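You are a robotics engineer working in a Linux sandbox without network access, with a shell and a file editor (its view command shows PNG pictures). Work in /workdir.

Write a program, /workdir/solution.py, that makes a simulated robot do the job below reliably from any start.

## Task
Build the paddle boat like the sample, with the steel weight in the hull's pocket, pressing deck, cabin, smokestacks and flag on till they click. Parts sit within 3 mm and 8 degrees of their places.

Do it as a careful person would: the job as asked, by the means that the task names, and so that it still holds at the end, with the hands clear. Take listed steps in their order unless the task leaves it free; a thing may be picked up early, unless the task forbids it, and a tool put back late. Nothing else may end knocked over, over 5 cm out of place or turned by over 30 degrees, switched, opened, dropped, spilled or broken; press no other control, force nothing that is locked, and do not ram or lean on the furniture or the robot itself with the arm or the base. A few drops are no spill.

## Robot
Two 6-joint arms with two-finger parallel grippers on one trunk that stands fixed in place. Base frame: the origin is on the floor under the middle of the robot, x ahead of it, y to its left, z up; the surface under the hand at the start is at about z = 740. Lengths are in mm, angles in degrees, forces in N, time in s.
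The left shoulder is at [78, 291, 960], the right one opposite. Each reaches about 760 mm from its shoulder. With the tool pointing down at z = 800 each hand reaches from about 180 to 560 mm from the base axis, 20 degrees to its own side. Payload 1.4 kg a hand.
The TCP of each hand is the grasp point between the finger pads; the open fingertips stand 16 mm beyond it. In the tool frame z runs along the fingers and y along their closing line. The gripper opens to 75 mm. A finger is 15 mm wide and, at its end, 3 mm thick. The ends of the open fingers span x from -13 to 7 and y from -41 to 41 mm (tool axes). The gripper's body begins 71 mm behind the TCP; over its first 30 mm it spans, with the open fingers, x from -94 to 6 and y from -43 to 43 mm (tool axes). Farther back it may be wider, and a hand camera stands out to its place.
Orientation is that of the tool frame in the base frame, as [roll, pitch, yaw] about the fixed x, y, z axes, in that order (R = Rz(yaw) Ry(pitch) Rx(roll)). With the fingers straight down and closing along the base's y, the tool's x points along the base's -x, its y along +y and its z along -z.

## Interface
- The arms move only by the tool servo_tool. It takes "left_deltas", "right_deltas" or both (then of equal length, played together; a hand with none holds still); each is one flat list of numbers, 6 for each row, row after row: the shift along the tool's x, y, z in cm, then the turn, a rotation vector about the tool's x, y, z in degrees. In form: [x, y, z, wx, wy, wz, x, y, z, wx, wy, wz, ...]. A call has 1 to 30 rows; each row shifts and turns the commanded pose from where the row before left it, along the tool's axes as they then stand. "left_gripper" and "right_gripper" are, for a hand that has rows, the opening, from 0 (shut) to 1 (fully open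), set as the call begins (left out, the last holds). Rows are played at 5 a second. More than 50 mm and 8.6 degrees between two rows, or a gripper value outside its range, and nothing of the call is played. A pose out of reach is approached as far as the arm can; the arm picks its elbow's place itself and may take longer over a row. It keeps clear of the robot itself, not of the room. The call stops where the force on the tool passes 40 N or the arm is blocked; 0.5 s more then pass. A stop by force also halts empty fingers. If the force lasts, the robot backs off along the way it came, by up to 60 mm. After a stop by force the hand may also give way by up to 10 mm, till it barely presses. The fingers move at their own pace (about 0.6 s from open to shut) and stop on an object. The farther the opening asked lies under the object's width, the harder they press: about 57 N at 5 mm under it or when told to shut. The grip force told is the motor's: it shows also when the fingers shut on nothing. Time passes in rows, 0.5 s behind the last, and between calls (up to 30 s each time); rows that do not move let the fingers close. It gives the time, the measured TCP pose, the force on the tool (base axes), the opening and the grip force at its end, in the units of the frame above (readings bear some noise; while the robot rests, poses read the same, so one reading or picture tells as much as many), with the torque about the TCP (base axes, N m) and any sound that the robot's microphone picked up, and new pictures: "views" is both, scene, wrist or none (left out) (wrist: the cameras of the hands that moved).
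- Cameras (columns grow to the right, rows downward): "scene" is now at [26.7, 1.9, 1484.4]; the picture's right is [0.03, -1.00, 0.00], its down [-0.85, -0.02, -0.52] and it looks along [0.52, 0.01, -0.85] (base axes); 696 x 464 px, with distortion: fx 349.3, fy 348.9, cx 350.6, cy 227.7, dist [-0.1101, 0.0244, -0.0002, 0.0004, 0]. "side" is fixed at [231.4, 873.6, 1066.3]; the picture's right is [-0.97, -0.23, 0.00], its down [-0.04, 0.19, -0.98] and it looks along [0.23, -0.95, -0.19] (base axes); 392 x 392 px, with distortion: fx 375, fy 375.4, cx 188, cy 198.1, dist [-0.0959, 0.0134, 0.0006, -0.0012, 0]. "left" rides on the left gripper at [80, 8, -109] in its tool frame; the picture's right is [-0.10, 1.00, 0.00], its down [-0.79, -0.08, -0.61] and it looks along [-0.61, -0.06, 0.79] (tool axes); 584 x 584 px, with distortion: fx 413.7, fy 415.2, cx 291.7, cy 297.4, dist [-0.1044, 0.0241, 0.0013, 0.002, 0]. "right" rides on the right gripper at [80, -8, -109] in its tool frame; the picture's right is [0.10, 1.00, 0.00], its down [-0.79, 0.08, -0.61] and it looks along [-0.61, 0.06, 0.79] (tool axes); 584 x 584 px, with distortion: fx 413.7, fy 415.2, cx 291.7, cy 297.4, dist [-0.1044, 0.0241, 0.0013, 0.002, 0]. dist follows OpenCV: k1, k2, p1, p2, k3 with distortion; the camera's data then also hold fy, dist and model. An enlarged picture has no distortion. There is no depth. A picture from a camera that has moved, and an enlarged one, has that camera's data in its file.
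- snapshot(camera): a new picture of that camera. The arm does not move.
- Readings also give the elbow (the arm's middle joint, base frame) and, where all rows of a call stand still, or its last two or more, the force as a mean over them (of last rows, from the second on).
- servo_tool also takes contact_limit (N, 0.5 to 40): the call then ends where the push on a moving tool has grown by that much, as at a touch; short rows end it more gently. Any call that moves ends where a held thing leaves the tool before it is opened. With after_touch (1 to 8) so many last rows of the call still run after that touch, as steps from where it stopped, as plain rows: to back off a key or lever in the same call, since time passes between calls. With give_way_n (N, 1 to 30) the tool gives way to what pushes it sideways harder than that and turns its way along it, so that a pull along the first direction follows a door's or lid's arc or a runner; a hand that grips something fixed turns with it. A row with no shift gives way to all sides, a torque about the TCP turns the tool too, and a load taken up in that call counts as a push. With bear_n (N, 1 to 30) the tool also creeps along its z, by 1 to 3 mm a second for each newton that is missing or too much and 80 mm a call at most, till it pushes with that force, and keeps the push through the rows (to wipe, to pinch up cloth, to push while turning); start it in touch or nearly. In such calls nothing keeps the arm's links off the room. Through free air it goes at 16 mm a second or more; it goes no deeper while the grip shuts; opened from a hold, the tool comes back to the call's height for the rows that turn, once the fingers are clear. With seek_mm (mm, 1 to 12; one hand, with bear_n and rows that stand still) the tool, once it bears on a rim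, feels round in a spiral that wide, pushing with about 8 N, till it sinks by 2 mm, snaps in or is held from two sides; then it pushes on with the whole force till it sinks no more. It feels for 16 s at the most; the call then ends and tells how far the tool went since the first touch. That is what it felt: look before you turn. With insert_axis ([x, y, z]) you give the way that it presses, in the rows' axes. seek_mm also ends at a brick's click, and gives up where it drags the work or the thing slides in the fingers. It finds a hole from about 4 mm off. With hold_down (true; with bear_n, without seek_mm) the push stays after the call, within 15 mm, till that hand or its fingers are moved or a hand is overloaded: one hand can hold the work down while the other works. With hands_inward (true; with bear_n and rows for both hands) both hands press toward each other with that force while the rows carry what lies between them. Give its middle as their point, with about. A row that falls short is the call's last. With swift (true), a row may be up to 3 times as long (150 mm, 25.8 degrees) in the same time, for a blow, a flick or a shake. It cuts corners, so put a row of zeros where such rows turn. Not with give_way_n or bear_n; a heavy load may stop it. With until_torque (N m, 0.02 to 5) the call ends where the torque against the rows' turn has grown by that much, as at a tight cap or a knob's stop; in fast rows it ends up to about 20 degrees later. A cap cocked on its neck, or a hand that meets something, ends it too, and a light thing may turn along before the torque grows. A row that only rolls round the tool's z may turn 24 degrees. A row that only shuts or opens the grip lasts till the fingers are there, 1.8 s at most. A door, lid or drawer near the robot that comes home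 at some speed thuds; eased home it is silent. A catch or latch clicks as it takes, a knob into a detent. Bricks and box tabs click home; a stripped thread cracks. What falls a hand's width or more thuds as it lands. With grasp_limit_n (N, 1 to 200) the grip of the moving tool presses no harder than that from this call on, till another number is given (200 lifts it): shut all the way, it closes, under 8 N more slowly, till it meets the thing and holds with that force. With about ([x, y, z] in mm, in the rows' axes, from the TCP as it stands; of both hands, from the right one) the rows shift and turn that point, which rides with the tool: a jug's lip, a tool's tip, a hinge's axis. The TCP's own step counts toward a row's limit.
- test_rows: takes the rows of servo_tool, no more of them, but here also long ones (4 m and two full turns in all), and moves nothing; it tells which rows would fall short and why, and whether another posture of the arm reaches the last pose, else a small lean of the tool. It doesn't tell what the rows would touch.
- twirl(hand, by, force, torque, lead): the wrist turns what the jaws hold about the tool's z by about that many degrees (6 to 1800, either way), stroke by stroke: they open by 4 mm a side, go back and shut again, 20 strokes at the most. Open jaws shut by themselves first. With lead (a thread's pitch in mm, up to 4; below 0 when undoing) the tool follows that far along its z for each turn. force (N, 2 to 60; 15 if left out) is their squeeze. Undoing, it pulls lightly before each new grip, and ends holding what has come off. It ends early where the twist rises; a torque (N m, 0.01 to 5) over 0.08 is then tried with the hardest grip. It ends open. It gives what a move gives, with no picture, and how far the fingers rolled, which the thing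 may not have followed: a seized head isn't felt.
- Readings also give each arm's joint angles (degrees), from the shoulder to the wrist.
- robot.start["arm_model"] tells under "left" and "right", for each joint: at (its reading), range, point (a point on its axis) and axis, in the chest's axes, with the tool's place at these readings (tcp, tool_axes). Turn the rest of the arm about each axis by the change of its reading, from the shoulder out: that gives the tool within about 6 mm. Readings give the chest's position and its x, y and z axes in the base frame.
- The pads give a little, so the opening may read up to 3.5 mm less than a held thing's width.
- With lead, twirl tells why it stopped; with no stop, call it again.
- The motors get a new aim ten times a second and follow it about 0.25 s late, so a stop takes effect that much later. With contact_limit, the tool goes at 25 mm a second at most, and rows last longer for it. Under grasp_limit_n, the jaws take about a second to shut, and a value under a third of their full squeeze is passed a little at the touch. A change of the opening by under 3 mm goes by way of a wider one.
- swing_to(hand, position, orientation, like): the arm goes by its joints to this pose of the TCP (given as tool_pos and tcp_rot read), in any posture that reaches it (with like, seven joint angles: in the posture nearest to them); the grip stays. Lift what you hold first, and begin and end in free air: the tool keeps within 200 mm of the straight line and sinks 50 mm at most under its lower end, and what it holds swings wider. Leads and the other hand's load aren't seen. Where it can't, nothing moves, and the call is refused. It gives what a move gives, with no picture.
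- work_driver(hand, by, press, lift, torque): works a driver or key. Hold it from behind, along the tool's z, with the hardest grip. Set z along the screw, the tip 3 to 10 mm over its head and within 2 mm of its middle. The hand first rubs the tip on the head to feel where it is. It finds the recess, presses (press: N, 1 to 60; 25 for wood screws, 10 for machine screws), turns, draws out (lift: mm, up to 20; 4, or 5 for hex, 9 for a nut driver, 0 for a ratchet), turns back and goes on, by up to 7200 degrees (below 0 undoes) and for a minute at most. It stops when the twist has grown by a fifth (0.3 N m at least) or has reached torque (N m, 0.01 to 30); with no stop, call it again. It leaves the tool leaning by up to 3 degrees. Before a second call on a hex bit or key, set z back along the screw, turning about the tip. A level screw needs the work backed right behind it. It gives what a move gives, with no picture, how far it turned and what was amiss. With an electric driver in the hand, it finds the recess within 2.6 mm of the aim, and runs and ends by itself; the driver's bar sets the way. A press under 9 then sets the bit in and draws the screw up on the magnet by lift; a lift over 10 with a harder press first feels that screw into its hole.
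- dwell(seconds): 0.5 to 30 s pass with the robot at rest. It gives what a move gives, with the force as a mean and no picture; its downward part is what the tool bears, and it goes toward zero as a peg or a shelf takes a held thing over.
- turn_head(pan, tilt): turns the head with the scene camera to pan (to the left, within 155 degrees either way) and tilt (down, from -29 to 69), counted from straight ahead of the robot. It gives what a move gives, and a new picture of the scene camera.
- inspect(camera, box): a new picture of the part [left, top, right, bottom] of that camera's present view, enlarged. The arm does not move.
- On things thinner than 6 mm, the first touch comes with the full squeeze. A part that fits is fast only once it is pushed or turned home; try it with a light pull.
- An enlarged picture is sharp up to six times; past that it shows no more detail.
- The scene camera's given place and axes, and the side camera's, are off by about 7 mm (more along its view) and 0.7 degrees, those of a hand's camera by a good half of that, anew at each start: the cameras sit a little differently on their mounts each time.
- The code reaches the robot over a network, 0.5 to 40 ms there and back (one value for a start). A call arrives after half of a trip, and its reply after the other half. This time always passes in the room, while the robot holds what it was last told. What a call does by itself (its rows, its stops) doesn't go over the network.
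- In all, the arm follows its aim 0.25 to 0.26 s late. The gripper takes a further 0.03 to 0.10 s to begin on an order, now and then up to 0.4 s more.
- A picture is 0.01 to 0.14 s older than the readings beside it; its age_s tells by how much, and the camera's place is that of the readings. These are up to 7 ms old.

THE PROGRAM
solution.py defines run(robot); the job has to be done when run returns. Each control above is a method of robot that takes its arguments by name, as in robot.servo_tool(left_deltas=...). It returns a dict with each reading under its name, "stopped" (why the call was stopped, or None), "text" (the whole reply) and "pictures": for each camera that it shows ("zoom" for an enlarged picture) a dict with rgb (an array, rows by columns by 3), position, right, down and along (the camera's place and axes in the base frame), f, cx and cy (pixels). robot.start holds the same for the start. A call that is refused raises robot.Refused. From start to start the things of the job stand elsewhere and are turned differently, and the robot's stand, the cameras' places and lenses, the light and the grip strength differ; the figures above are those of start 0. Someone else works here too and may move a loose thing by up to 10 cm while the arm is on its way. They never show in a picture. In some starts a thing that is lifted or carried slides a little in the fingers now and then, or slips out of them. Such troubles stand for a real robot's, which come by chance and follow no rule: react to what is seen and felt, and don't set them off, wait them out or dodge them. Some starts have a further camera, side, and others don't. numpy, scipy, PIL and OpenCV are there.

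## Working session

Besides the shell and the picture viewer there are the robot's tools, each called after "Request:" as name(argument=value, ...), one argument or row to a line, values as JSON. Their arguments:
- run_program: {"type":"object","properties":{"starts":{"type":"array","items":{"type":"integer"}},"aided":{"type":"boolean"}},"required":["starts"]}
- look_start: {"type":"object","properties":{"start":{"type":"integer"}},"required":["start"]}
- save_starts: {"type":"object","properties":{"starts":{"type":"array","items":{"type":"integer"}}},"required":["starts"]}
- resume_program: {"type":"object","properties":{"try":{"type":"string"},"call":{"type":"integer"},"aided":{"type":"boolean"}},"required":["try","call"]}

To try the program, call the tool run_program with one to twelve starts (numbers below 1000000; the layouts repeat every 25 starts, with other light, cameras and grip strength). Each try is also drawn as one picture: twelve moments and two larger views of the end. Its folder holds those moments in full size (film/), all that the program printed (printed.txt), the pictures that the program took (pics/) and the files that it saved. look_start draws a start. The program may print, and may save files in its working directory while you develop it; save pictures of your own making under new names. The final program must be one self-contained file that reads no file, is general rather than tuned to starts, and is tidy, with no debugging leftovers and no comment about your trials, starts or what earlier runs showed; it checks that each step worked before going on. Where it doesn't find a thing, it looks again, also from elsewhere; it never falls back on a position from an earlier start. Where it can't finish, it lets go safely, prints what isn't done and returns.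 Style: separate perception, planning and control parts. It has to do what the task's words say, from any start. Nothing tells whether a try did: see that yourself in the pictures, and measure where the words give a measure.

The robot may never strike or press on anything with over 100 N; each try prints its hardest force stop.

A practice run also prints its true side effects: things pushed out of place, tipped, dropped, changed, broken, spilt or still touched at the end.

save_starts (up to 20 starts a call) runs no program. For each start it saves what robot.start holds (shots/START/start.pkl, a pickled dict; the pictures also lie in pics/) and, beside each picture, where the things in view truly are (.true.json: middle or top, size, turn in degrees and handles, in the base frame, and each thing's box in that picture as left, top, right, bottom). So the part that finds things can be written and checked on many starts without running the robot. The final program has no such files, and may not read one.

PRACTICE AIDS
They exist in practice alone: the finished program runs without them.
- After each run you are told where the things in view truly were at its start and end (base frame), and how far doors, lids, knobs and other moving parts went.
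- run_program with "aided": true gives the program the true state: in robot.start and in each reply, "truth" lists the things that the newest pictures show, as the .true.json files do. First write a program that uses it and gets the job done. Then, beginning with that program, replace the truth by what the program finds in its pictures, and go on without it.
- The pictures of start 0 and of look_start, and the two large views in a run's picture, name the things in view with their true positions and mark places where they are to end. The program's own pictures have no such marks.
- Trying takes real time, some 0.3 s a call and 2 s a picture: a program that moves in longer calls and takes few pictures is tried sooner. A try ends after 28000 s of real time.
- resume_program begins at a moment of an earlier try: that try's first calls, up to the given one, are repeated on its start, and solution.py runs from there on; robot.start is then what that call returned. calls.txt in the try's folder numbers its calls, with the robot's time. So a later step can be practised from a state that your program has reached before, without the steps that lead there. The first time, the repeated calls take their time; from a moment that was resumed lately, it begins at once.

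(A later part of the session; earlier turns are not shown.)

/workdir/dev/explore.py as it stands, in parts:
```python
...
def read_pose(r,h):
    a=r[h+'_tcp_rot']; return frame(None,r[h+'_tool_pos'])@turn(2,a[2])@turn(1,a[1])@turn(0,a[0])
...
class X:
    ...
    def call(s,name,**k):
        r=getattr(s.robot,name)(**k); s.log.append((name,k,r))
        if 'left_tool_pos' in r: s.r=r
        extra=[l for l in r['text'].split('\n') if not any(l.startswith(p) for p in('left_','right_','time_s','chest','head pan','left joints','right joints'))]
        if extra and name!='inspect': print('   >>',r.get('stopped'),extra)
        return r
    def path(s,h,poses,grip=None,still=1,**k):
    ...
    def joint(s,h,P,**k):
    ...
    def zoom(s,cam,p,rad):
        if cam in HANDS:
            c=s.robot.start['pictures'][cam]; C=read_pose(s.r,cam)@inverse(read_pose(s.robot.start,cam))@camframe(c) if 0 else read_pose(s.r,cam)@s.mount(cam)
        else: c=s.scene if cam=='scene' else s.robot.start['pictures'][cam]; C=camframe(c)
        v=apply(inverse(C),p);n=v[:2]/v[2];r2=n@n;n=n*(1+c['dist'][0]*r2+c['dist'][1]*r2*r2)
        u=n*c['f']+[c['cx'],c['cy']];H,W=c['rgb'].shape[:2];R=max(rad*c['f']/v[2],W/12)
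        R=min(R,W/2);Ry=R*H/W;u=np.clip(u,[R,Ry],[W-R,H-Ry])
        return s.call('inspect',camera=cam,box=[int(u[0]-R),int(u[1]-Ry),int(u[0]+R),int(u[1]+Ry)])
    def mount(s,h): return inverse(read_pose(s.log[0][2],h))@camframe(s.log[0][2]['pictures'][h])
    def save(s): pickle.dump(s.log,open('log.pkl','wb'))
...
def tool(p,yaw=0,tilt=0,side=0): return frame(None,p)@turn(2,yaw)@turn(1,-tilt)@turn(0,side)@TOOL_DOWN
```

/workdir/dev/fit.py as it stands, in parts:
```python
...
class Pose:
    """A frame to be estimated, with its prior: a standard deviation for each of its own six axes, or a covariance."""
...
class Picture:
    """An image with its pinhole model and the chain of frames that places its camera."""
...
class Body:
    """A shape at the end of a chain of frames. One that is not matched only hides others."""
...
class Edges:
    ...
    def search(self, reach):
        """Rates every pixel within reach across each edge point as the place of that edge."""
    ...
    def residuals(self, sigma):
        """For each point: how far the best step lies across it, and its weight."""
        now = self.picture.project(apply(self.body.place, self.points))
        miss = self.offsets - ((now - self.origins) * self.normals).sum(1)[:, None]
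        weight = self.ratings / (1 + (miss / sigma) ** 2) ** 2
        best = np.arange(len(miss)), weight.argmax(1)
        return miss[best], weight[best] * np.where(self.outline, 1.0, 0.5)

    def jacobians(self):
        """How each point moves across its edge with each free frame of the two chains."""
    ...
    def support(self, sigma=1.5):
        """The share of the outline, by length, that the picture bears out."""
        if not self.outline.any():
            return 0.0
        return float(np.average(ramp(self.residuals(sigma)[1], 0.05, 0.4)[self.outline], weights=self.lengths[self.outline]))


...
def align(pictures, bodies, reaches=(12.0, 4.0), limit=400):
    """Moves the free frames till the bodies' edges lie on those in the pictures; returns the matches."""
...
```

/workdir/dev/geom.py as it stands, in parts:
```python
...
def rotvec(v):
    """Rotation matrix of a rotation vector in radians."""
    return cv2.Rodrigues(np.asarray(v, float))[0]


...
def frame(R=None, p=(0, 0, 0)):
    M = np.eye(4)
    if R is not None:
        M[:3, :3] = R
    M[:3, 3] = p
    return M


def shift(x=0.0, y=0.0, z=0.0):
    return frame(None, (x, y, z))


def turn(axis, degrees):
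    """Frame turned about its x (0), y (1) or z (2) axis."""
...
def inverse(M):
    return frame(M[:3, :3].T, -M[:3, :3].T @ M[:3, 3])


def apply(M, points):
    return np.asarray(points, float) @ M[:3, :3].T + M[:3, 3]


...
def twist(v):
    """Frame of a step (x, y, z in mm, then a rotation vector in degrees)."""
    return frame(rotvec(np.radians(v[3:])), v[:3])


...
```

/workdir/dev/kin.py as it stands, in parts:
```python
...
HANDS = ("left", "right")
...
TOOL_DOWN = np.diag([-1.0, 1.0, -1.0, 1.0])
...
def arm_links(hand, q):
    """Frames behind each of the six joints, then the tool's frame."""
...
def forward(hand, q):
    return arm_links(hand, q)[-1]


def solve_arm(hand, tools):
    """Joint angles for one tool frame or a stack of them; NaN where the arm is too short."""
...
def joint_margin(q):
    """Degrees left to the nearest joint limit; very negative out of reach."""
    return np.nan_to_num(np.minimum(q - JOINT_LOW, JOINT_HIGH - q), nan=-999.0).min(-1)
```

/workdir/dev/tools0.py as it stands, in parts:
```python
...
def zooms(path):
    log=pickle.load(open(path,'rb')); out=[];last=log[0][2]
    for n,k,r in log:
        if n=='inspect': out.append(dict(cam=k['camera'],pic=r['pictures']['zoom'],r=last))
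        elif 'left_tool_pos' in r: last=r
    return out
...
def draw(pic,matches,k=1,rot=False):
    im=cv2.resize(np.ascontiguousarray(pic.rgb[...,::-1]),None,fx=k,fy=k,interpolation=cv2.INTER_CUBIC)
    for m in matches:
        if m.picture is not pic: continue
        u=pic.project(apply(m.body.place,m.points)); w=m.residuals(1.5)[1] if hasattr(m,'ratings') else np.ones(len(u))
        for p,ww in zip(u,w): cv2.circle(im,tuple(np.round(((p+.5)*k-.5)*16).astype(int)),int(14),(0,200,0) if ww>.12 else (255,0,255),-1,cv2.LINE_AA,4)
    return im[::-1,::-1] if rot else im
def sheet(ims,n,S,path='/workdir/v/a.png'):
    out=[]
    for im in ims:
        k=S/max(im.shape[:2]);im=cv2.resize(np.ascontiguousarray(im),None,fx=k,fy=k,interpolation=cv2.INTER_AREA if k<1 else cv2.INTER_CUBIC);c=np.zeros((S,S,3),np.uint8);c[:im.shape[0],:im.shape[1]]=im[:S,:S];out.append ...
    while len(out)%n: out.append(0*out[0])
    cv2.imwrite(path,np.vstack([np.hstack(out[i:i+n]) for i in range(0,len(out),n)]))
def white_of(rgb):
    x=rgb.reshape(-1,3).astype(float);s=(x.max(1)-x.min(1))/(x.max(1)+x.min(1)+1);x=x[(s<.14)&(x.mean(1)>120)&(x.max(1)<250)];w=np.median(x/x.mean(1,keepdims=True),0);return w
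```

View /workdir/v/a.png

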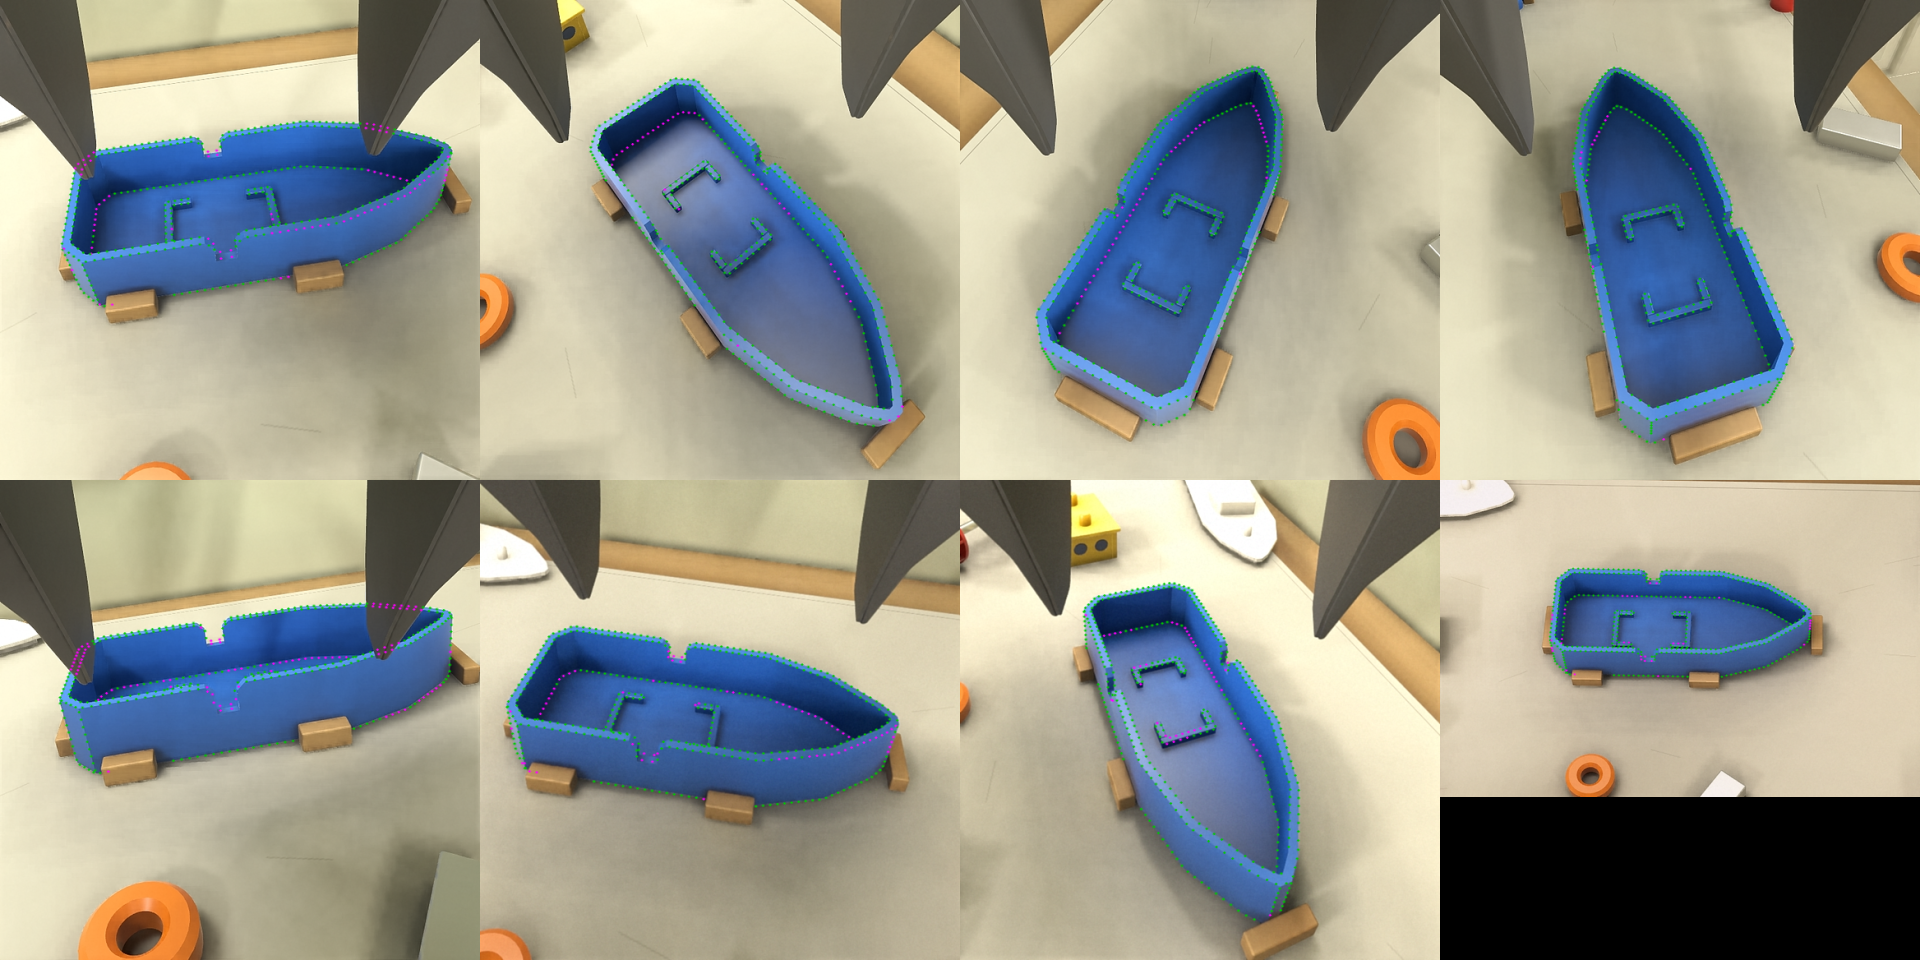

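```bash
cd /workdir; cat >> dev/tools0.py <<'EOF'
def shapefit(make,P,pics,poses,fixed=(),iters=6,others=None,reach=5,sig=1.5,psd=1.5):
    P=dict(P);P0=dict(P);keys=[k for k in P if k not in fixed]
    for it in range(iters):
        sh=make(P);D=[]
        for k in keys:
            for e in(.02,-.02,.003,-.003):
                s2=make(dict(P,**{k:P[k]+e}))
                if len(s2.points)==len(sh.points):break
            D.append((s2.points-sh.points)/e if len(s2.points)==len(sh.points) else 0*sh.points)
        D=np.array(D);n=len(keys)+6*len(pics);A=np.zeros((n,n));g=np.zeros(n);ms=[]
        for i,(p,E) in enumerate(zip(pics,poses)):
            b=Body(sh,[E]);m=align([p],[b]+(others[i] if others else []),(reach,),limit=2000)[0];ms.append(m)
            miss,w=m.residuals(sig);w=w*np.minimum(m.lengths/6,1)/1.5**2
            Jp=[bl for l,bl in m.jacobians()][0];J=np.zeros((len(miss),n));J[:,len(keys)+6*i:len(keys)+6*i+6]=Jp
            J[:,:len(keys)]=np.einsum('knj,nj->nk',D[:,m.index],Jp[:,:3]);A+=J.T@(J*w[:,None]);g+=J.T@(w*miss)
            A[len(keys)+6*i:len(keys)+6*i+6,len(keys)+6*i:len(keys)+6*i+6]+=E.information
        A[:len(keys),:len(keys)]+=np.eye(len(keys))/psd**2;g[:len(keys)]+=np.array([P0[k]-P[k] for k in keys])/psd**2
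        x=np.linalg.solve(A,g);sd=np.sqrt(np.diag(np.linalg.inv(A)))
        for k,d in zip(keys,x):P[k]+=d
        for i,E in enumerate(poses):E.M=E.M@twist(x[len(keys)+6*i:len(keys)+6*i+6])
    print(make.__name__,' '.join('%s=%.2f(%.2f)'%(k,P[k],s) for k,s in zip(keys,sd)),'sup',np.array([m.support() for m in ms]))
    return P,ms
EOF
cat > t2.py <<'EOF'
exec(open('/workdir/dev/tools0.py').read())
Z=zooms('/workdir/runs/004_start0/log.pkl')
ERR={'left':([1,7,-9],[2,3.7,-1.2]),'right':([0,-2,1],[-2.1,-1.2,2.5])}
def P_(i):
    z=Z[i];p=Picture(z['pic'],white=white_of(z['pic']['rgb']))
    if z['cam']=='scene': p.chain=[shift(-12,0,0)@p.reported];return p
    rd=read_pose(z['r'],z['cam']);dp,dr=ERR[z['cam']];tt=frame(rotvec(np.radians(dr))@rd[:3,:3],rd[:3,3]+dp);p.chain=[tt@inverse(rd)@p.reported];return p
ims=[]
def go(make,P,idx,M,fixed=(),show=(0,1),**k):
    pics=[P_(i) for i in idx];poses=[Pose(M,[10,10,5,2,2,3]) for i in idx]
    for p,E in zip(pics,poses): align([p],[Body(make(P),[E])],(70,40,25,12,6))
    P,ms=shapefit(make,P,pics,poses,fixed,reach=10,sig=4,iters=4,**k);P,ms=shapefit(make,P,pics,poses,fixed,**k)
    for j in show: ims.append(draw(pics[j],ms,rot=Z[idx[j]]['cam']!='scene'))
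    return P
go(pm.hull,pm.HULL,(0,1,2,3,4,29,30,31),shift(475,56,752)@turn(2,-90),show=(0,))
go(pm.deck,dict(pm.DECK,**pm.OUT),(12,13,14,15,32),shift(591,246,756)@turn(2,-102),fixed=('lin','lip'),show=(1,2))
go(pm.cabin,pm.CABIN,(5,6,7,8),shift(465,232,752)@turn(2,-85),show=(1,))
go(pm.axle,pm.AXLE,(9,10,11),shift(408,253,770)@turn(2,-50),fixed=('b',),show=(2,))
go(pm.ring,pm.RING,(16,17),shift(375,105,752),fixed=('R',),show=(1,))
go(pm.stack,pm.STACK,(20,21),shift(342,-89,752),fixed=('H',),show=(1,))
go(pm.flag,pm.FLAG,(22,23,24),shift(392,-266,752)@turn(2,78)@shift(-7),fixed=('H',),show=(1,))
go(pm.weight,pm.WEIGHT,(18,19),shift(358,34,752)@turn(2,-34),fixed=('L',),show=(1,))
sheet(ims,3,584)
EOF
python3 t2.py
```

```text
hull y0=20.98(0.13) x1=-68.96(0.11) x2=23.05(0.29) x3=50.99(0.33) y3=21.02(0.15) x4=70.97(0.54) y4=8.01(0.39) y5=2.05(0.17) wall=3.05(0.03) H=26.97(0.11) floor=2.71(0.13) nx=-18.99(0.10) nw=4.03(0.08) nc=7.41(1.22) nz=15.99(0.20) ncz=24.45(0.93) px=-19.01(0.08) pl=20.74(0.08) pw=9.69(0.07) pt=2.68(0.08) ph=6.62(0.13) pa=12.25(0.16) sup [0.92 0.96 0.99 0.98 0.83 0.93 0.94 0.92]
hull y0=20.96(0.13) x1=-68.98(0.11) x2=23.02(0.29) x3=50.96(0.33) y3=21.02(0.15) x4=70.97(0.52) y4=8.01(0.38) y5=2.01(0.17) wall=3.06(0.03) H=26.91(0.11) floor=2.78(0.14) nx=-19.00(0.10) nw=4.04(0.09) nc=7.45(1.22) nz=15.91(0.20) ncz=24.40(0.92) px=-19.02(0.08) pl=20.73(0.07) pw=9.67(0.07) pt=2.71(0.08) ph=6.67(0.14) pa=12.25(0.17) sup [0.93 0.96 0.99 0.98 0.83 0.93 0.94 0.92]
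deck t=1.46(0.09) bx=-7.04(0.17) bl=21.72(0.08) bw=13.74(0.07) bh=13.30(0.12) rr=3.69(0.10) rh=19.45(0.31) rb=1.14(0.25) rbz=1.48(0.54) rx=-58.64(0.18) fr=2.77(0.11) fh=10.34(0.33) fb=0.88(0.21) fbz=1.59(0.74) fx=45.15(0.20) y0=20.82(0.35) x1=-69.07(0.28) x2=22.66(0.43) x3=51.17(0.48) y3=20.92(0.22) x4=70.99(0.72) y4=8.08(0.51) y5=2.01(0.32) sup [0.81 0.91 0.94 0.97 0.95]
deck t=1.77(0.10) bx=-7.01(0.19) bl=21.80(0.09) bw=13.91(0.08) bh=13.43(0.13) rr=3.89(0.12) rh=19.36(0.31) rb=1.06(0.25) rbz=1.45(0.55) rx=-58.95(0.20) fr=2.97(0.11) fh=10.57(0.39) fb=1.16(0.24) fbz=1.61(0.57) fx=45.17(0.23) y0=20.97(0.38) x1=-69.22(0.30) x2=22.96(0.45) x3=51.27(0.51) y3=20.99(0.23) x4=71.17(0.75) y4=8.07(0.54) y5=2.19(0.37) sup [0.83 0.94 0.94 0.98 0.96]
cabin L=25.86(0.06) W=17.98(0.05) h=21.52(0.12) H=23.36(0.10) rw=19.93(0.03) pr=3.89(0.04) ph=32.00(0.14) pb=1.08(0.06) pbz=2.55(0.30) px=15.01(0.04) wx=14.00(0.08) wy=7.01(0.13) wz=12.69(0.14) wr=4.65(0.04) wo=0.38(0.09) sup [0.72 0.84 0.72 0.76]
cabin L=25.87(0.06) W=17.96(0.06) h=21.42(0.13) H=23.32(0.10) rw=19.96(0.04) pr=3.92(0.03) ph=31.90(0.15) pb=1.16(0.06) pbz=2.09(0.23) px=15.02(0.04) wx=14.01(0.08) wy=7.00(0.14) wz=12.70(0.15) wr=4.64(0.04) wo=0.38(0.10) sup [0.74 0.91 0.75 0.79]
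axle r=2.97(0.04) a=31.96(0.07) R=17.89(0.05) t=2.08(0.06) sup [0.77 0.89 0.86]
axle r=2.99(0.04) a=31.97(0.06) R=17.92(0.05) t=2.07(0.06) sup [0.82 0.9  0.86]
ring r=5.46(0.04) H=10.15(0.18) b=2.00(0.07) bz=2.06(0.12) c=2.00(0.07) cz=2.02(0.12) sup [0.65 0.58]
ring r=5.44(0.04) H=10.17(0.20) b=2.01(0.07) bz=2.06(0.12) c=2.02(0.07) cz=2.03(0.12) sup [0.68 0.54]
stack r=8.86(0.08) h=21.77(0.12) R=9.44(0.09) b=0.34(0.07) sup [0.68 0.88]
stack r=8.90(0.09) h=21.76(0.15) R=9.47(0.09) b=0.35(0.09) sup [0.67 0.88]
flag r=8.08(0.08) h=14.88(0.13) b=0.09(0.05) pr=1.97(0.03) t=0.96(0.04) z0=29.21(0.20) z1=45.14(0.15) x2=21.34(0.00) z2=38.46(0.40) sup [0.87 0.87 0.8 ]
flag r=8.07(0.08) h=14.77(0.14) b=0.11(0.06) pr=1.96(0.03) t=0.97(0.04) z0=29.09(0.15) z1=45.09(0.14) x2=21.20(0.19) z2=37.96(0.44) sup [0.85 0.89 0.81]
weight W=9.04(0.03) H=11.18(0.50) sup [0.94 0.87]
weight W=9.05(0.04) H=11.31(0.55) sup [0.93 0.86]
```

View /workdir/v/a.png

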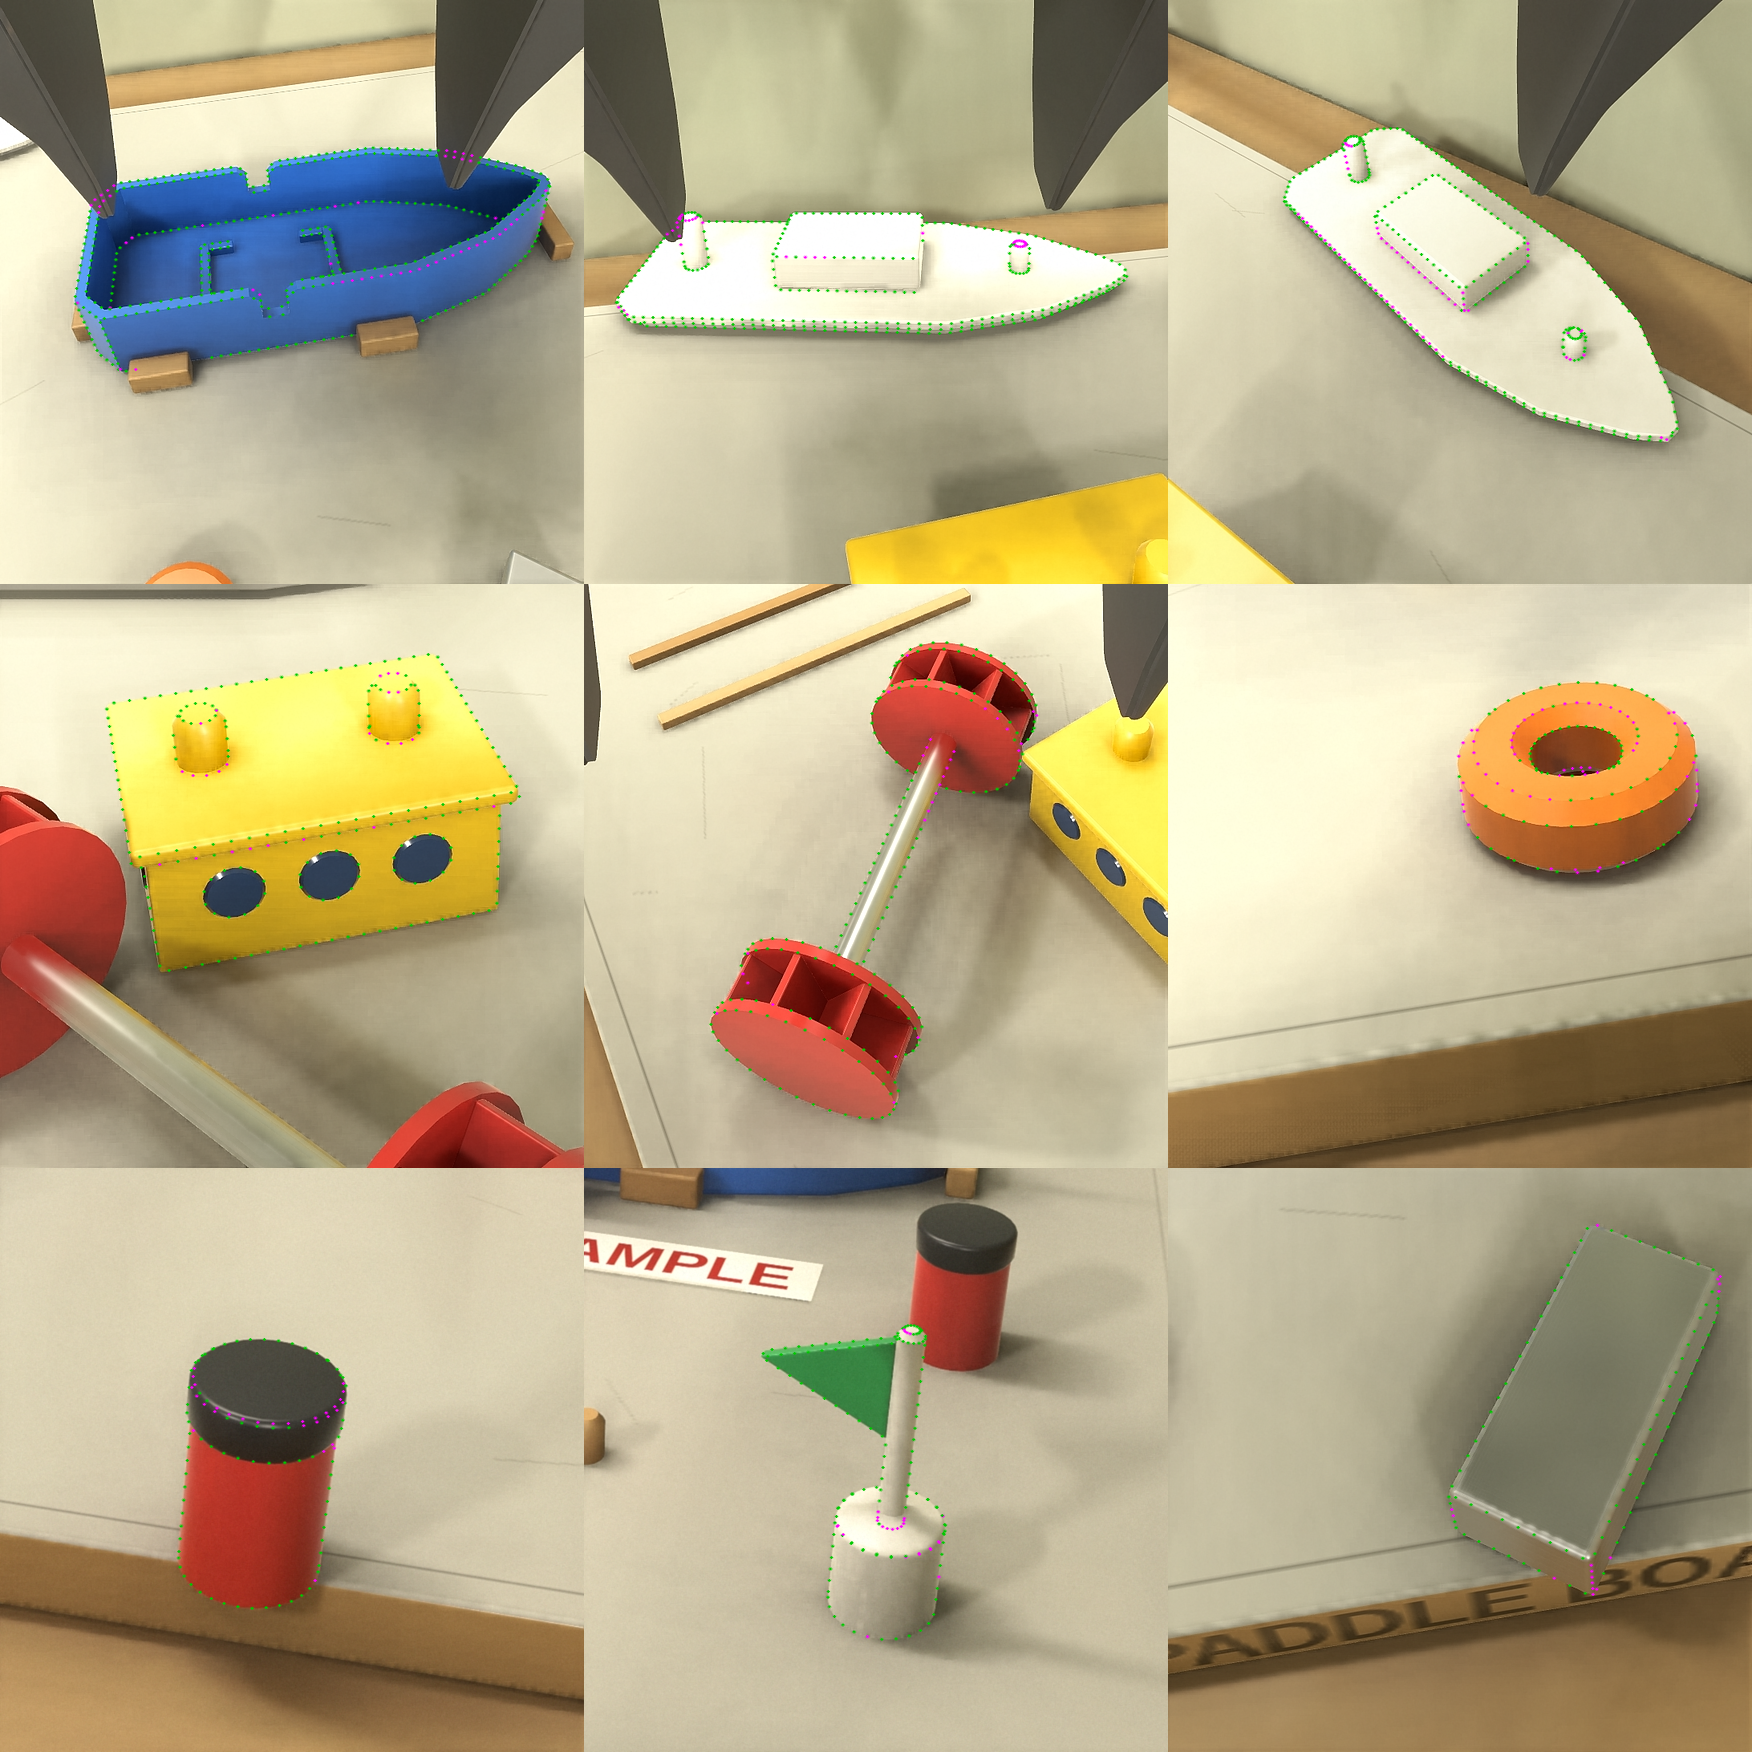

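```bash
cd /workdir
cat > solution.py <<'EOF'
import sys;sys.path.insert(0,'/workdir/dev')
from explore import *
np.set_printoptions(precision=2,suppress=True,linewidth=200)
def run(robot):
    x=X(robot); x.scene=robot.start['pictures']['scene']
    park={h:forward(h,[0,-20,110,80,90,0]) for h in HANDS}
    for h in HANDS: x.joint(h,park[h])
    r=x.call('turn_head',pan=0,tilt=55); x.scene=r['pictures']['scene']
    T={t['name']:t for t in r['truth']}; c=np.array(T['blue hull']['centre']); H=frame(None,c-[0,0,14])@turn(2,T['blue hull']['yaw'])
    x.zoom('scene',c,100)
    rng=np.random.default_rng(1)
    for h in HANDS:
        Ps=[]
        while len(Ps)<22:
            P=frame(None,c+rng.uniform([-170,-130,100],[40,130,190]))@turn(2,rng.uniform(-60,60))@turn(1,-rng.uniform(-5,45))@turn(0,rng.uniform(-25,25))@turn(2,rng.uniform(-80,80))@TOOL_DOWN
            q=solve_arm(h,P)
            if joint_margin(q)<5: continue
            L=arm_links(h,q)
            if apply(inverse(H)@L[3],[105,0,-74])[1]>135: continue
            v=apply(inverse(P@x.mount(h)),c); u=v[:2]/v[2]
            if v[2]<0 or abs(u[0])>.33 or not -.5<u[1]<-.18: continue
            if (P@x.mount(h))[2,3]<880: continue
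            Ps.append(P)
        while Ps:
            q0=solve_arm(h,x.cmd[h]);i=int(np.argmin([np.abs(solve_arm(h,P)-q0).max() for P in Ps]));P=Ps.pop(i)
            x.joint(h,P); x.zoom(h,c,115)
        x.joint(h,park[h])
    x.scene=x.call('turn_head',pan=0,tilt=62)['pictures']['scene']
    R=tool([330,-130,960],60,30)
    x.joint('right',R)
    for yaw,g in((0,75),(0,0),(-90,0),(-90,40),(80,40),(-140,20)):
        P=tool([370,20,900],yaw)
        if joint_margin(solve_arm('left',P))<2: continue
        x.joint('left',P,grip=g,still=4,views='wrist'); x.zoom('right',apply(P,[-20,0,-45]),110); x.zoom('left',apply(P,[0,0,-10]),60)
    x.save()
EOF
```

```text
(no output)
```

Request:
run_program(
  starts=[0,8,21],
  aided=true,
)

```text
start 0: the program ran to its end; ended at 99 s after 111 calls; force stops 0; side effects: none; picture: runs/005_start0/film.png
truly, at the start (base frame, mm): steel weight middle [358.0, 34.0, 757.0], turned -34.0 degrees; paddle wheel axle middle [408.0, 253.0, 770.0], turned 130.0 degrees; orange life ring middle [375.0, 105.0, 757.0], turned -118.0 degrees; white deck middle [591.0, 246.0, 764.0], turned -102.0 degrees; yellow cabin middle [465.0, 232.0, 768.0], turned -85.0 degrees; red smokestack middle [342.0, -89.0, 765.0], turned 144.0 degrees; red smokestack middle [466.0, -278.0, 765.0], turned -60.0 degrees; green flag middle [392.0, -266.0, 775.0], turned 78.0 degrees; blue hull middle [475.0, 56.0, 766.0], turned -90.0 degrees; boat work board middle [468.0, 50.0, 750.0], turned -90.0 degrees; sample boat middle [545.0, -193.0, 793.0], turned -90.0 degrees; red pennant middle [370.0, 495.0, 782.0], turned -90.0 degrees; yellow hopper middle [440.0, 498.0, 773.0], turned -90.0 degrees
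truly, at the end (base frame, mm): steel weight middle [358.0, 34.0, 757.0], turned -34.0 degrees; paddle wheel axle middle [408.0, 253.0, 770.0], turned 130.0 degrees; orange life ring middle [375.0, 105.0, 757.0], turned -118.0 degrees; white deck middle [591.0, 246.0, 764.0], turned -102.0 degrees; yellow cabin middle [465.0, 232.0, 768.0], turned -85.0 degrees; red smokestack middle [342.0, -89.0, 765.0], turned 144.0 degrees; red smokestack middle [466.0, -278.0, 765.0], turned -60.0 degrees; green flag middle [392.0, -266.0, 775.0], turned 78.0 degrees; blue hull middle [475.0, 56.0, 766.0], turned -90.0 degrees; boat work board middle [468.0, 50.0, 750.0], turned -90.0 degrees; sample boat middle [545.0, -193.0, 793.0], turned -90.0 degrees

start 8: the program crashed; ended at 5 s after 3 calls; force stops 0; side effects: none; picture: runs/005_start8/film.png
truly, at the start (base frame, mm): steel weight middle [460.0, 27.0, 757.0], turned -175.0 degrees; paddle wheel axle middle [421.0, 378.0, 770.0], turned -69.0 degrees; orange life ring middle [610.0, 56.0, 757.0], turned 174.0 degrees; white deck middle [457.0, 247.0, 764.0], turned -116.0 degrees; yellow cabin middle [598.0, 153.0, 768.0], turned 80.0 degrees; red smokestack middle [510.0, -206.0, 765.0], turned -130.0 degrees; red smokestack middle [473.0, -52.0, 765.0], turned -45.0 degrees; green flag middle [432.0, -281.0, 775.0], turned -167.0 degrees; blue hull middle [525.0, 56.0, 766.0], turned -90.0 degrees; boat work board middle [518.0, 50.0, 750.0], turned -90.0 degrees; red pennant middle [420.0, 495.0, 782.0], turned -90.0 degrees; yellow hopper middle [490.0, 498.0, 773.0], turned -90.0 degrees; red pennant middle [420.0, 558.0, 782.0], turned -90.0 degrees; sample mill middle [593.0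, 539.0, 878.0], turned -90.0 degrees; sample boat middle [595.0, -193.0, 793.0], turned -90.0 degrees; green sieve middle [482.0, 593.0, 760.0], turned -90.0 degrees
truly, at the end (base frame, mm): steel weight middle [460.0, 27.0, 757.0], turned -175.0 degrees; paddle wheel axle middle [421.0, 378.0, 770.0], turned -69.0 degrees; orange life ring middle [610.0, 56.0, 757.0], turned 174.0 degrees; white deck middle [457.0, 247.0, 764.0], turned -116.0 degrees; yellow cabin middle [598.0, 153.0, 768.0], turned 80.0 degrees; red smokestack middle [510.0, -206.0, 765.0], turned -130.0 degrees; red smokestack middle [473.0, -52.0, 765.0], turned -45.0 degrees; green flag middle [432.0, -281.0, 775.0], turned -167.0 degrees; red pennant middle [420.0, 495.0, 782.0], turned -90.0 degrees; yellow hopper middle [490.0, 498.0, 773.0], turned -90.0 degrees
Traceback (most recent call last):
  File "solution.py", line 9, in run
    T={t['name']:t for t in r['truth']}; c=np.array(T['blue hull']['centre']); H=frame(None,c-[0,0,14])@turn(2,T['blue hull']['yaw'])
                                                    ~^^^^^^^^^^^^^
KeyError: 'blue hull'

start 21: the program crashed; ended at 5 s after 3 calls; force stops 0; side effects: none; picture: runs/005_start21/film.png
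truly, at the start (base frame, mm): steel weight middle [637.0, 73.0, 757.0], turned 40.0 degrees; paddle wheel axle middle [475.0, 41.0, 770.0], turned 170.0 degrees; orange life ring middle [569.0, -277.0, 757.0], turned -19.0 degrees; white deck middle [622.0, 159.0, 764.0], turned -160.0 degrees; yellow cabin middle [455.0, 236.0, 768.0], turned 46.0 degrees; red smokestack middle [488.0, -39.0, 765.0], turned -113.0 degrees; red smokestack middle [476.0, -164.0, 765.0], turned 123.0 degrees; green flag middle [481.0, -339.0, 775.0], turned 52.0 degrees; red pennant middle [470.0, 458.0, 782.0], turned -90.0 degrees; red pennant middle [470.0, 395.0, 782.0], turned -90.0 degrees; purple pail middle [472.0, 532.0, 766.0], turned -90.0 degrees; blue hull middle [575.0, -44.0, 766.0], turned -90.0 degrees; boat work board middle [568.0, -50.0, 750.0], turned -90.0 degrees; white catch pan middle [480.0, 605.0, 760.0], turned -2.0 degrees; yellow hopper middle [540.0, 398.0, 773.0], turned -90.0 degrees; green sieve middle [532.0, 493.0, 760.0], turned -90.0 degrees
truly, at the end (base frame, mm): steel weight middle [637.0, 73.0, 757.0], turned 40.0 degrees; paddle wheel axle middle [475.0, 41.0, 770.0], turned 170.0 degrees; orange life ring middle [569.0, -277.0, 757.0], turned -19.0 degrees; white deck middle [622.0, 159.0, 764.0], turned -160.0 degrees; yellow cabin middle [455.0, 236.0, 768.0], turned 46.0 degrees; red smokestack middle [488.0, -39.0, 765.0], turned -113.0 degrees; red smokestack middle [476.0, -164.0, 765.0], turned 123.0 degrees; green flag middle [481.0, -339.0, 775.0], turned 52.0 degrees; red pennant middle [470.0, 395.0, 782.0], turned -90.0 degrees; red pennant middle [470.0, 458.0, 782.0], turned -90.0 degrees; yellow hopper middle [540.0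, 398.0, 773.0], turned -90.0 degrees; purple pail middle [472.0, 532.0, 766.0], turned -90.0 degrees; green sieve middle [532.0, 493.0, 760.0], turned -90.0 degrees
Traceback (most recent call last):
  File "solution.py", line 9, in run
    T={t['name']:t for t in r['truth']}; c=np.array(T['blue hull']['centre']); H=frame(None,c-[0,0,14])@turn(2,T['blue hull']['yaw'])
                                                    ~^^^^^^^^^^^^^
KeyError: 'blue hull'
```

```bash
cd /workdir; cat > dev/truth.py <<'EOF'
import json,glob,numpy as np
from geom import *
HULLS={1:(525,-94),3:(475,-94),5:(475,-44),19:(575,56),22:(625,106)}
def things(s):
    T={}
    for f in glob.glob(f'/workdir/shots/{s}/pics/*.true.json'):
        for t in json.load(open(f))['things']: T[(t['name'],tuple(t['centre']))]=t
    return list(T.values())
def hull(s):
    s%=25
    for t in things(s):
        if t['name']=='blue hull': return frame(None,np.array(t['centre'])-[0,0,14])@turn(2,t['yaw'])
    for t in things(s):
        if t['name']=='sample boat': return frame(None,np.array(t['centre'])+[-70,249,-41])@turn(2,-90)
        if t['name']=='yellow hopper': return frame(None,np.array(t['centre'])+[35,-442,-21])@turn(2,-90)
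def this_start():
    import os,re
    return int(re.search(r'start(\d+)',os.getcwd()).group(1))
EOF
python3 -c "
import sys;sys.path.insert(0,'dev')
from truth import *
print([(s,hull(s)[:2,3].tolist()) for s in range(25)])"
sed -i "s/    T={t\['name'\].*/    import truth; H=truth.hull(truth.this_start()); c=H[:3,3]+[0,0,14]/" solution.py
python3 - <<'EOF'
exec(open('/workdir/dev/tools0.py').read())
Z=zooms('/workdir/runs/005_start0/log.pkl');print(len(Z))
sheet([z['pic']['rgb'][::-1,::-1,::-1] for z in Z[45:]],4,480)
EOF
```

```text
[(0, [475.0, 56.0]), (1, [525.0, -94.0]), (2, [411.0, -260.0]), (3, [475.0, -94.0]), (4, [575.0, 56.0]), (5, [475.0, -44.0]), (6, [425.0, 6.0]), (7, [525.0, -94.0]), (8, [525.0, 56.0]), (9, [475.0, 6.0]), (10, [475.0, 56.0]), (11, [525.0, -44.0]), (12, [575.0, 56.0]), (13, [482.0, -331.0]), (14, [525.0, 56.0]), (15, [482.0, -331.0]), (16, [575.0, -44.0]), (17, [625.0, 6.0]), (18, [475.0, 6.0]), (19, [575.0, 56.0]), (20, [475.0, -44.0]), (21, [575.0, -44.0]), (22, [625.0, 56.0]), (23, [475.0, 56.0]), (24, [525.0, 56.0])]
55
```

Request:
run_program(
  starts=[8,21],
  aided=true,
)

```text
start 8: the program ran to its end; ended at 102 s after 111 calls; force stops 0; side effects: none; picture: runs/006_start8/film.png
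truly, at the start (base frame, mm): steel weight middle [460.0, 27.0, 757.0], turned -175.0 degrees; paddle wheel axle middle [421.0, 378.0, 770.0], turned -69.0 degrees; orange life ring middle [610.0, 56.0, 757.0], turned 174.0 degrees; white deck middle [457.0, 247.0, 764.0], turned -116.0 degrees; yellow cabin middle [598.0, 153.0, 768.0], turned 80.0 degrees; red smokestack middle [510.0, -206.0, 765.0], turned -130.0 degrees; red smokestack middle [473.0, -52.0, 765.0], turned -45.0 degrees; green flag middle [432.0, -281.0, 775.0], turned -167.0 degrees; blue hull middle [525.0, 56.0, 766.0], turned -90.0 degrees; boat work board middle [518.0, 50.0, 750.0], turned -90.0 degrees; red pennant middle [420.0, 495.0, 782.0], turned -90.0 degrees; yellow hopper middle [490.0, 498.0, 773.0], turned -90.0 degrees; red pennant middle [420.0, 558.0, 782.0], turned -90.0 degrees; sample mill middle [593.0, 539.0, 878.0], turned -90.0 degrees; sample boat middle [595.0, -193.0, 793.0], turned -90.0 degrees; green sieve middle [482.0, 593.0, 760.0], turned -90.0 degrees
truly, at the end (base frame, mm): steel weight middle [460.0, 27.0, 757.0], turned -175.0 degrees; paddle wheel axle middle [421.0, 378.0, 770.0], turned -69.0 degrees; orange life ring middle [610.0, 56.0, 757.0], turned 174.0 degrees; white deck middle [457.0, 247.0, 764.0], turned -116.0 degrees; yellow cabin middle [598.0, 153.0, 768.0], turned 80.0 degrees; red smokestack middle [510.0, -206.0, 765.0], turned -130.0 degrees; red smokestack middle [473.0, -52.0, 765.0], turned -45.0 degrees; green flag middle [432.0, -281.0, 775.0], turned -167.0 degrees; blue hull middle [525.0, 56.0, 766.0], turned -90.0 degrees; boat work board middle [518.0, 50.0, 750.0], turned -90.0 degrees; sample boat middle [595.0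, -193.0, 793.0], turned -90.0 degrees

start 21: the program ran to its end; ended at 97 s after 111 calls; force stops 0; side effects: none; picture: runs/006_start21/film.png
truly, at the start (base frame, mm): steel weight middle [637.0, 73.0, 757.0], turned 40.0 degrees; paddle wheel axle middle [475.0, 41.0, 770.0], turned 170.0 degrees; orange life ring middle [569.0, -277.0, 757.0], turned -19.0 degrees; white deck middle [622.0, 159.0, 764.0], turned -160.0 degrees; yellow cabin middle [455.0, 236.0, 768.0], turned 46.0 degrees; red smokestack middle [488.0, -39.0, 765.0], turned -113.0 degrees; red smokestack middle [476.0, -164.0, 765.0], turned 123.0 degrees; green flag middle [481.0, -339.0, 775.0], turned 52.0 degrees; red pennant middle [470.0, 458.0, 782.0], turned -90.0 degrees; red pennant middle [470.0, 395.0, 782.0], turned -90.0 degrees; purple pail middle [472.0, 532.0, 766.0], turned -90.0 degrees; blue hull middle [575.0, -44.0, 766.0], turned -90.0 degrees; boat work board middle [568.0, -50.0, 750.0], turned -90.0 degrees; white catch pan middle [480.0, 605.0, 760.0], turned -2.0 degrees; yellow hopper middle [540.0, 398.0, 773.0], turned -90.0 degrees; green sieve middle [532.0, 493.0, 760.0], turned -90.0 degrees
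truly, at the end (base frame, mm): steel weight middle [637.0, 73.0, 757.0], turned 40.0 degrees; paddle wheel axle middle [475.0, 41.0, 770.0], turned 170.0 degrees; orange life ring middle [569.0, -277.0, 757.0], turned -19.0 degrees; white deck middle [622.0, 159.0, 764.0], turned -160.0 degrees; yellow cabin middle [455.0, 236.0, 768.0], turned 46.0 degrees; red smokestack middle [488.0, -39.0, 765.0], turned -113.0 degrees; red smokestack middle [476.0, -164.0, 765.0], turned 123.0 degrees; green flag middle [481.0, -339.0, 775.0], turned 52.0 degrees; blue hull middle [575.0, -44.0, 766.0], turned -90.0 degrees; boat work board middle [568.0, -50.0, 750.0], turned -90.0 degrees; sample boat middle [645.0, -293.0, 793.0], turned -90.0 degrees; red pennant middle [470.0, 395.0, 782.0], turned -90.0 degrees; yellow hopper middle [540.0, 398.0, 773.0], turned -90.0 degrees
   >> None ['left hand out of reach, approached as far as the arm can: row 5 (row 5: the arm would meet the other arm; short by 1.0 mm and 7.0 degrees)']
```

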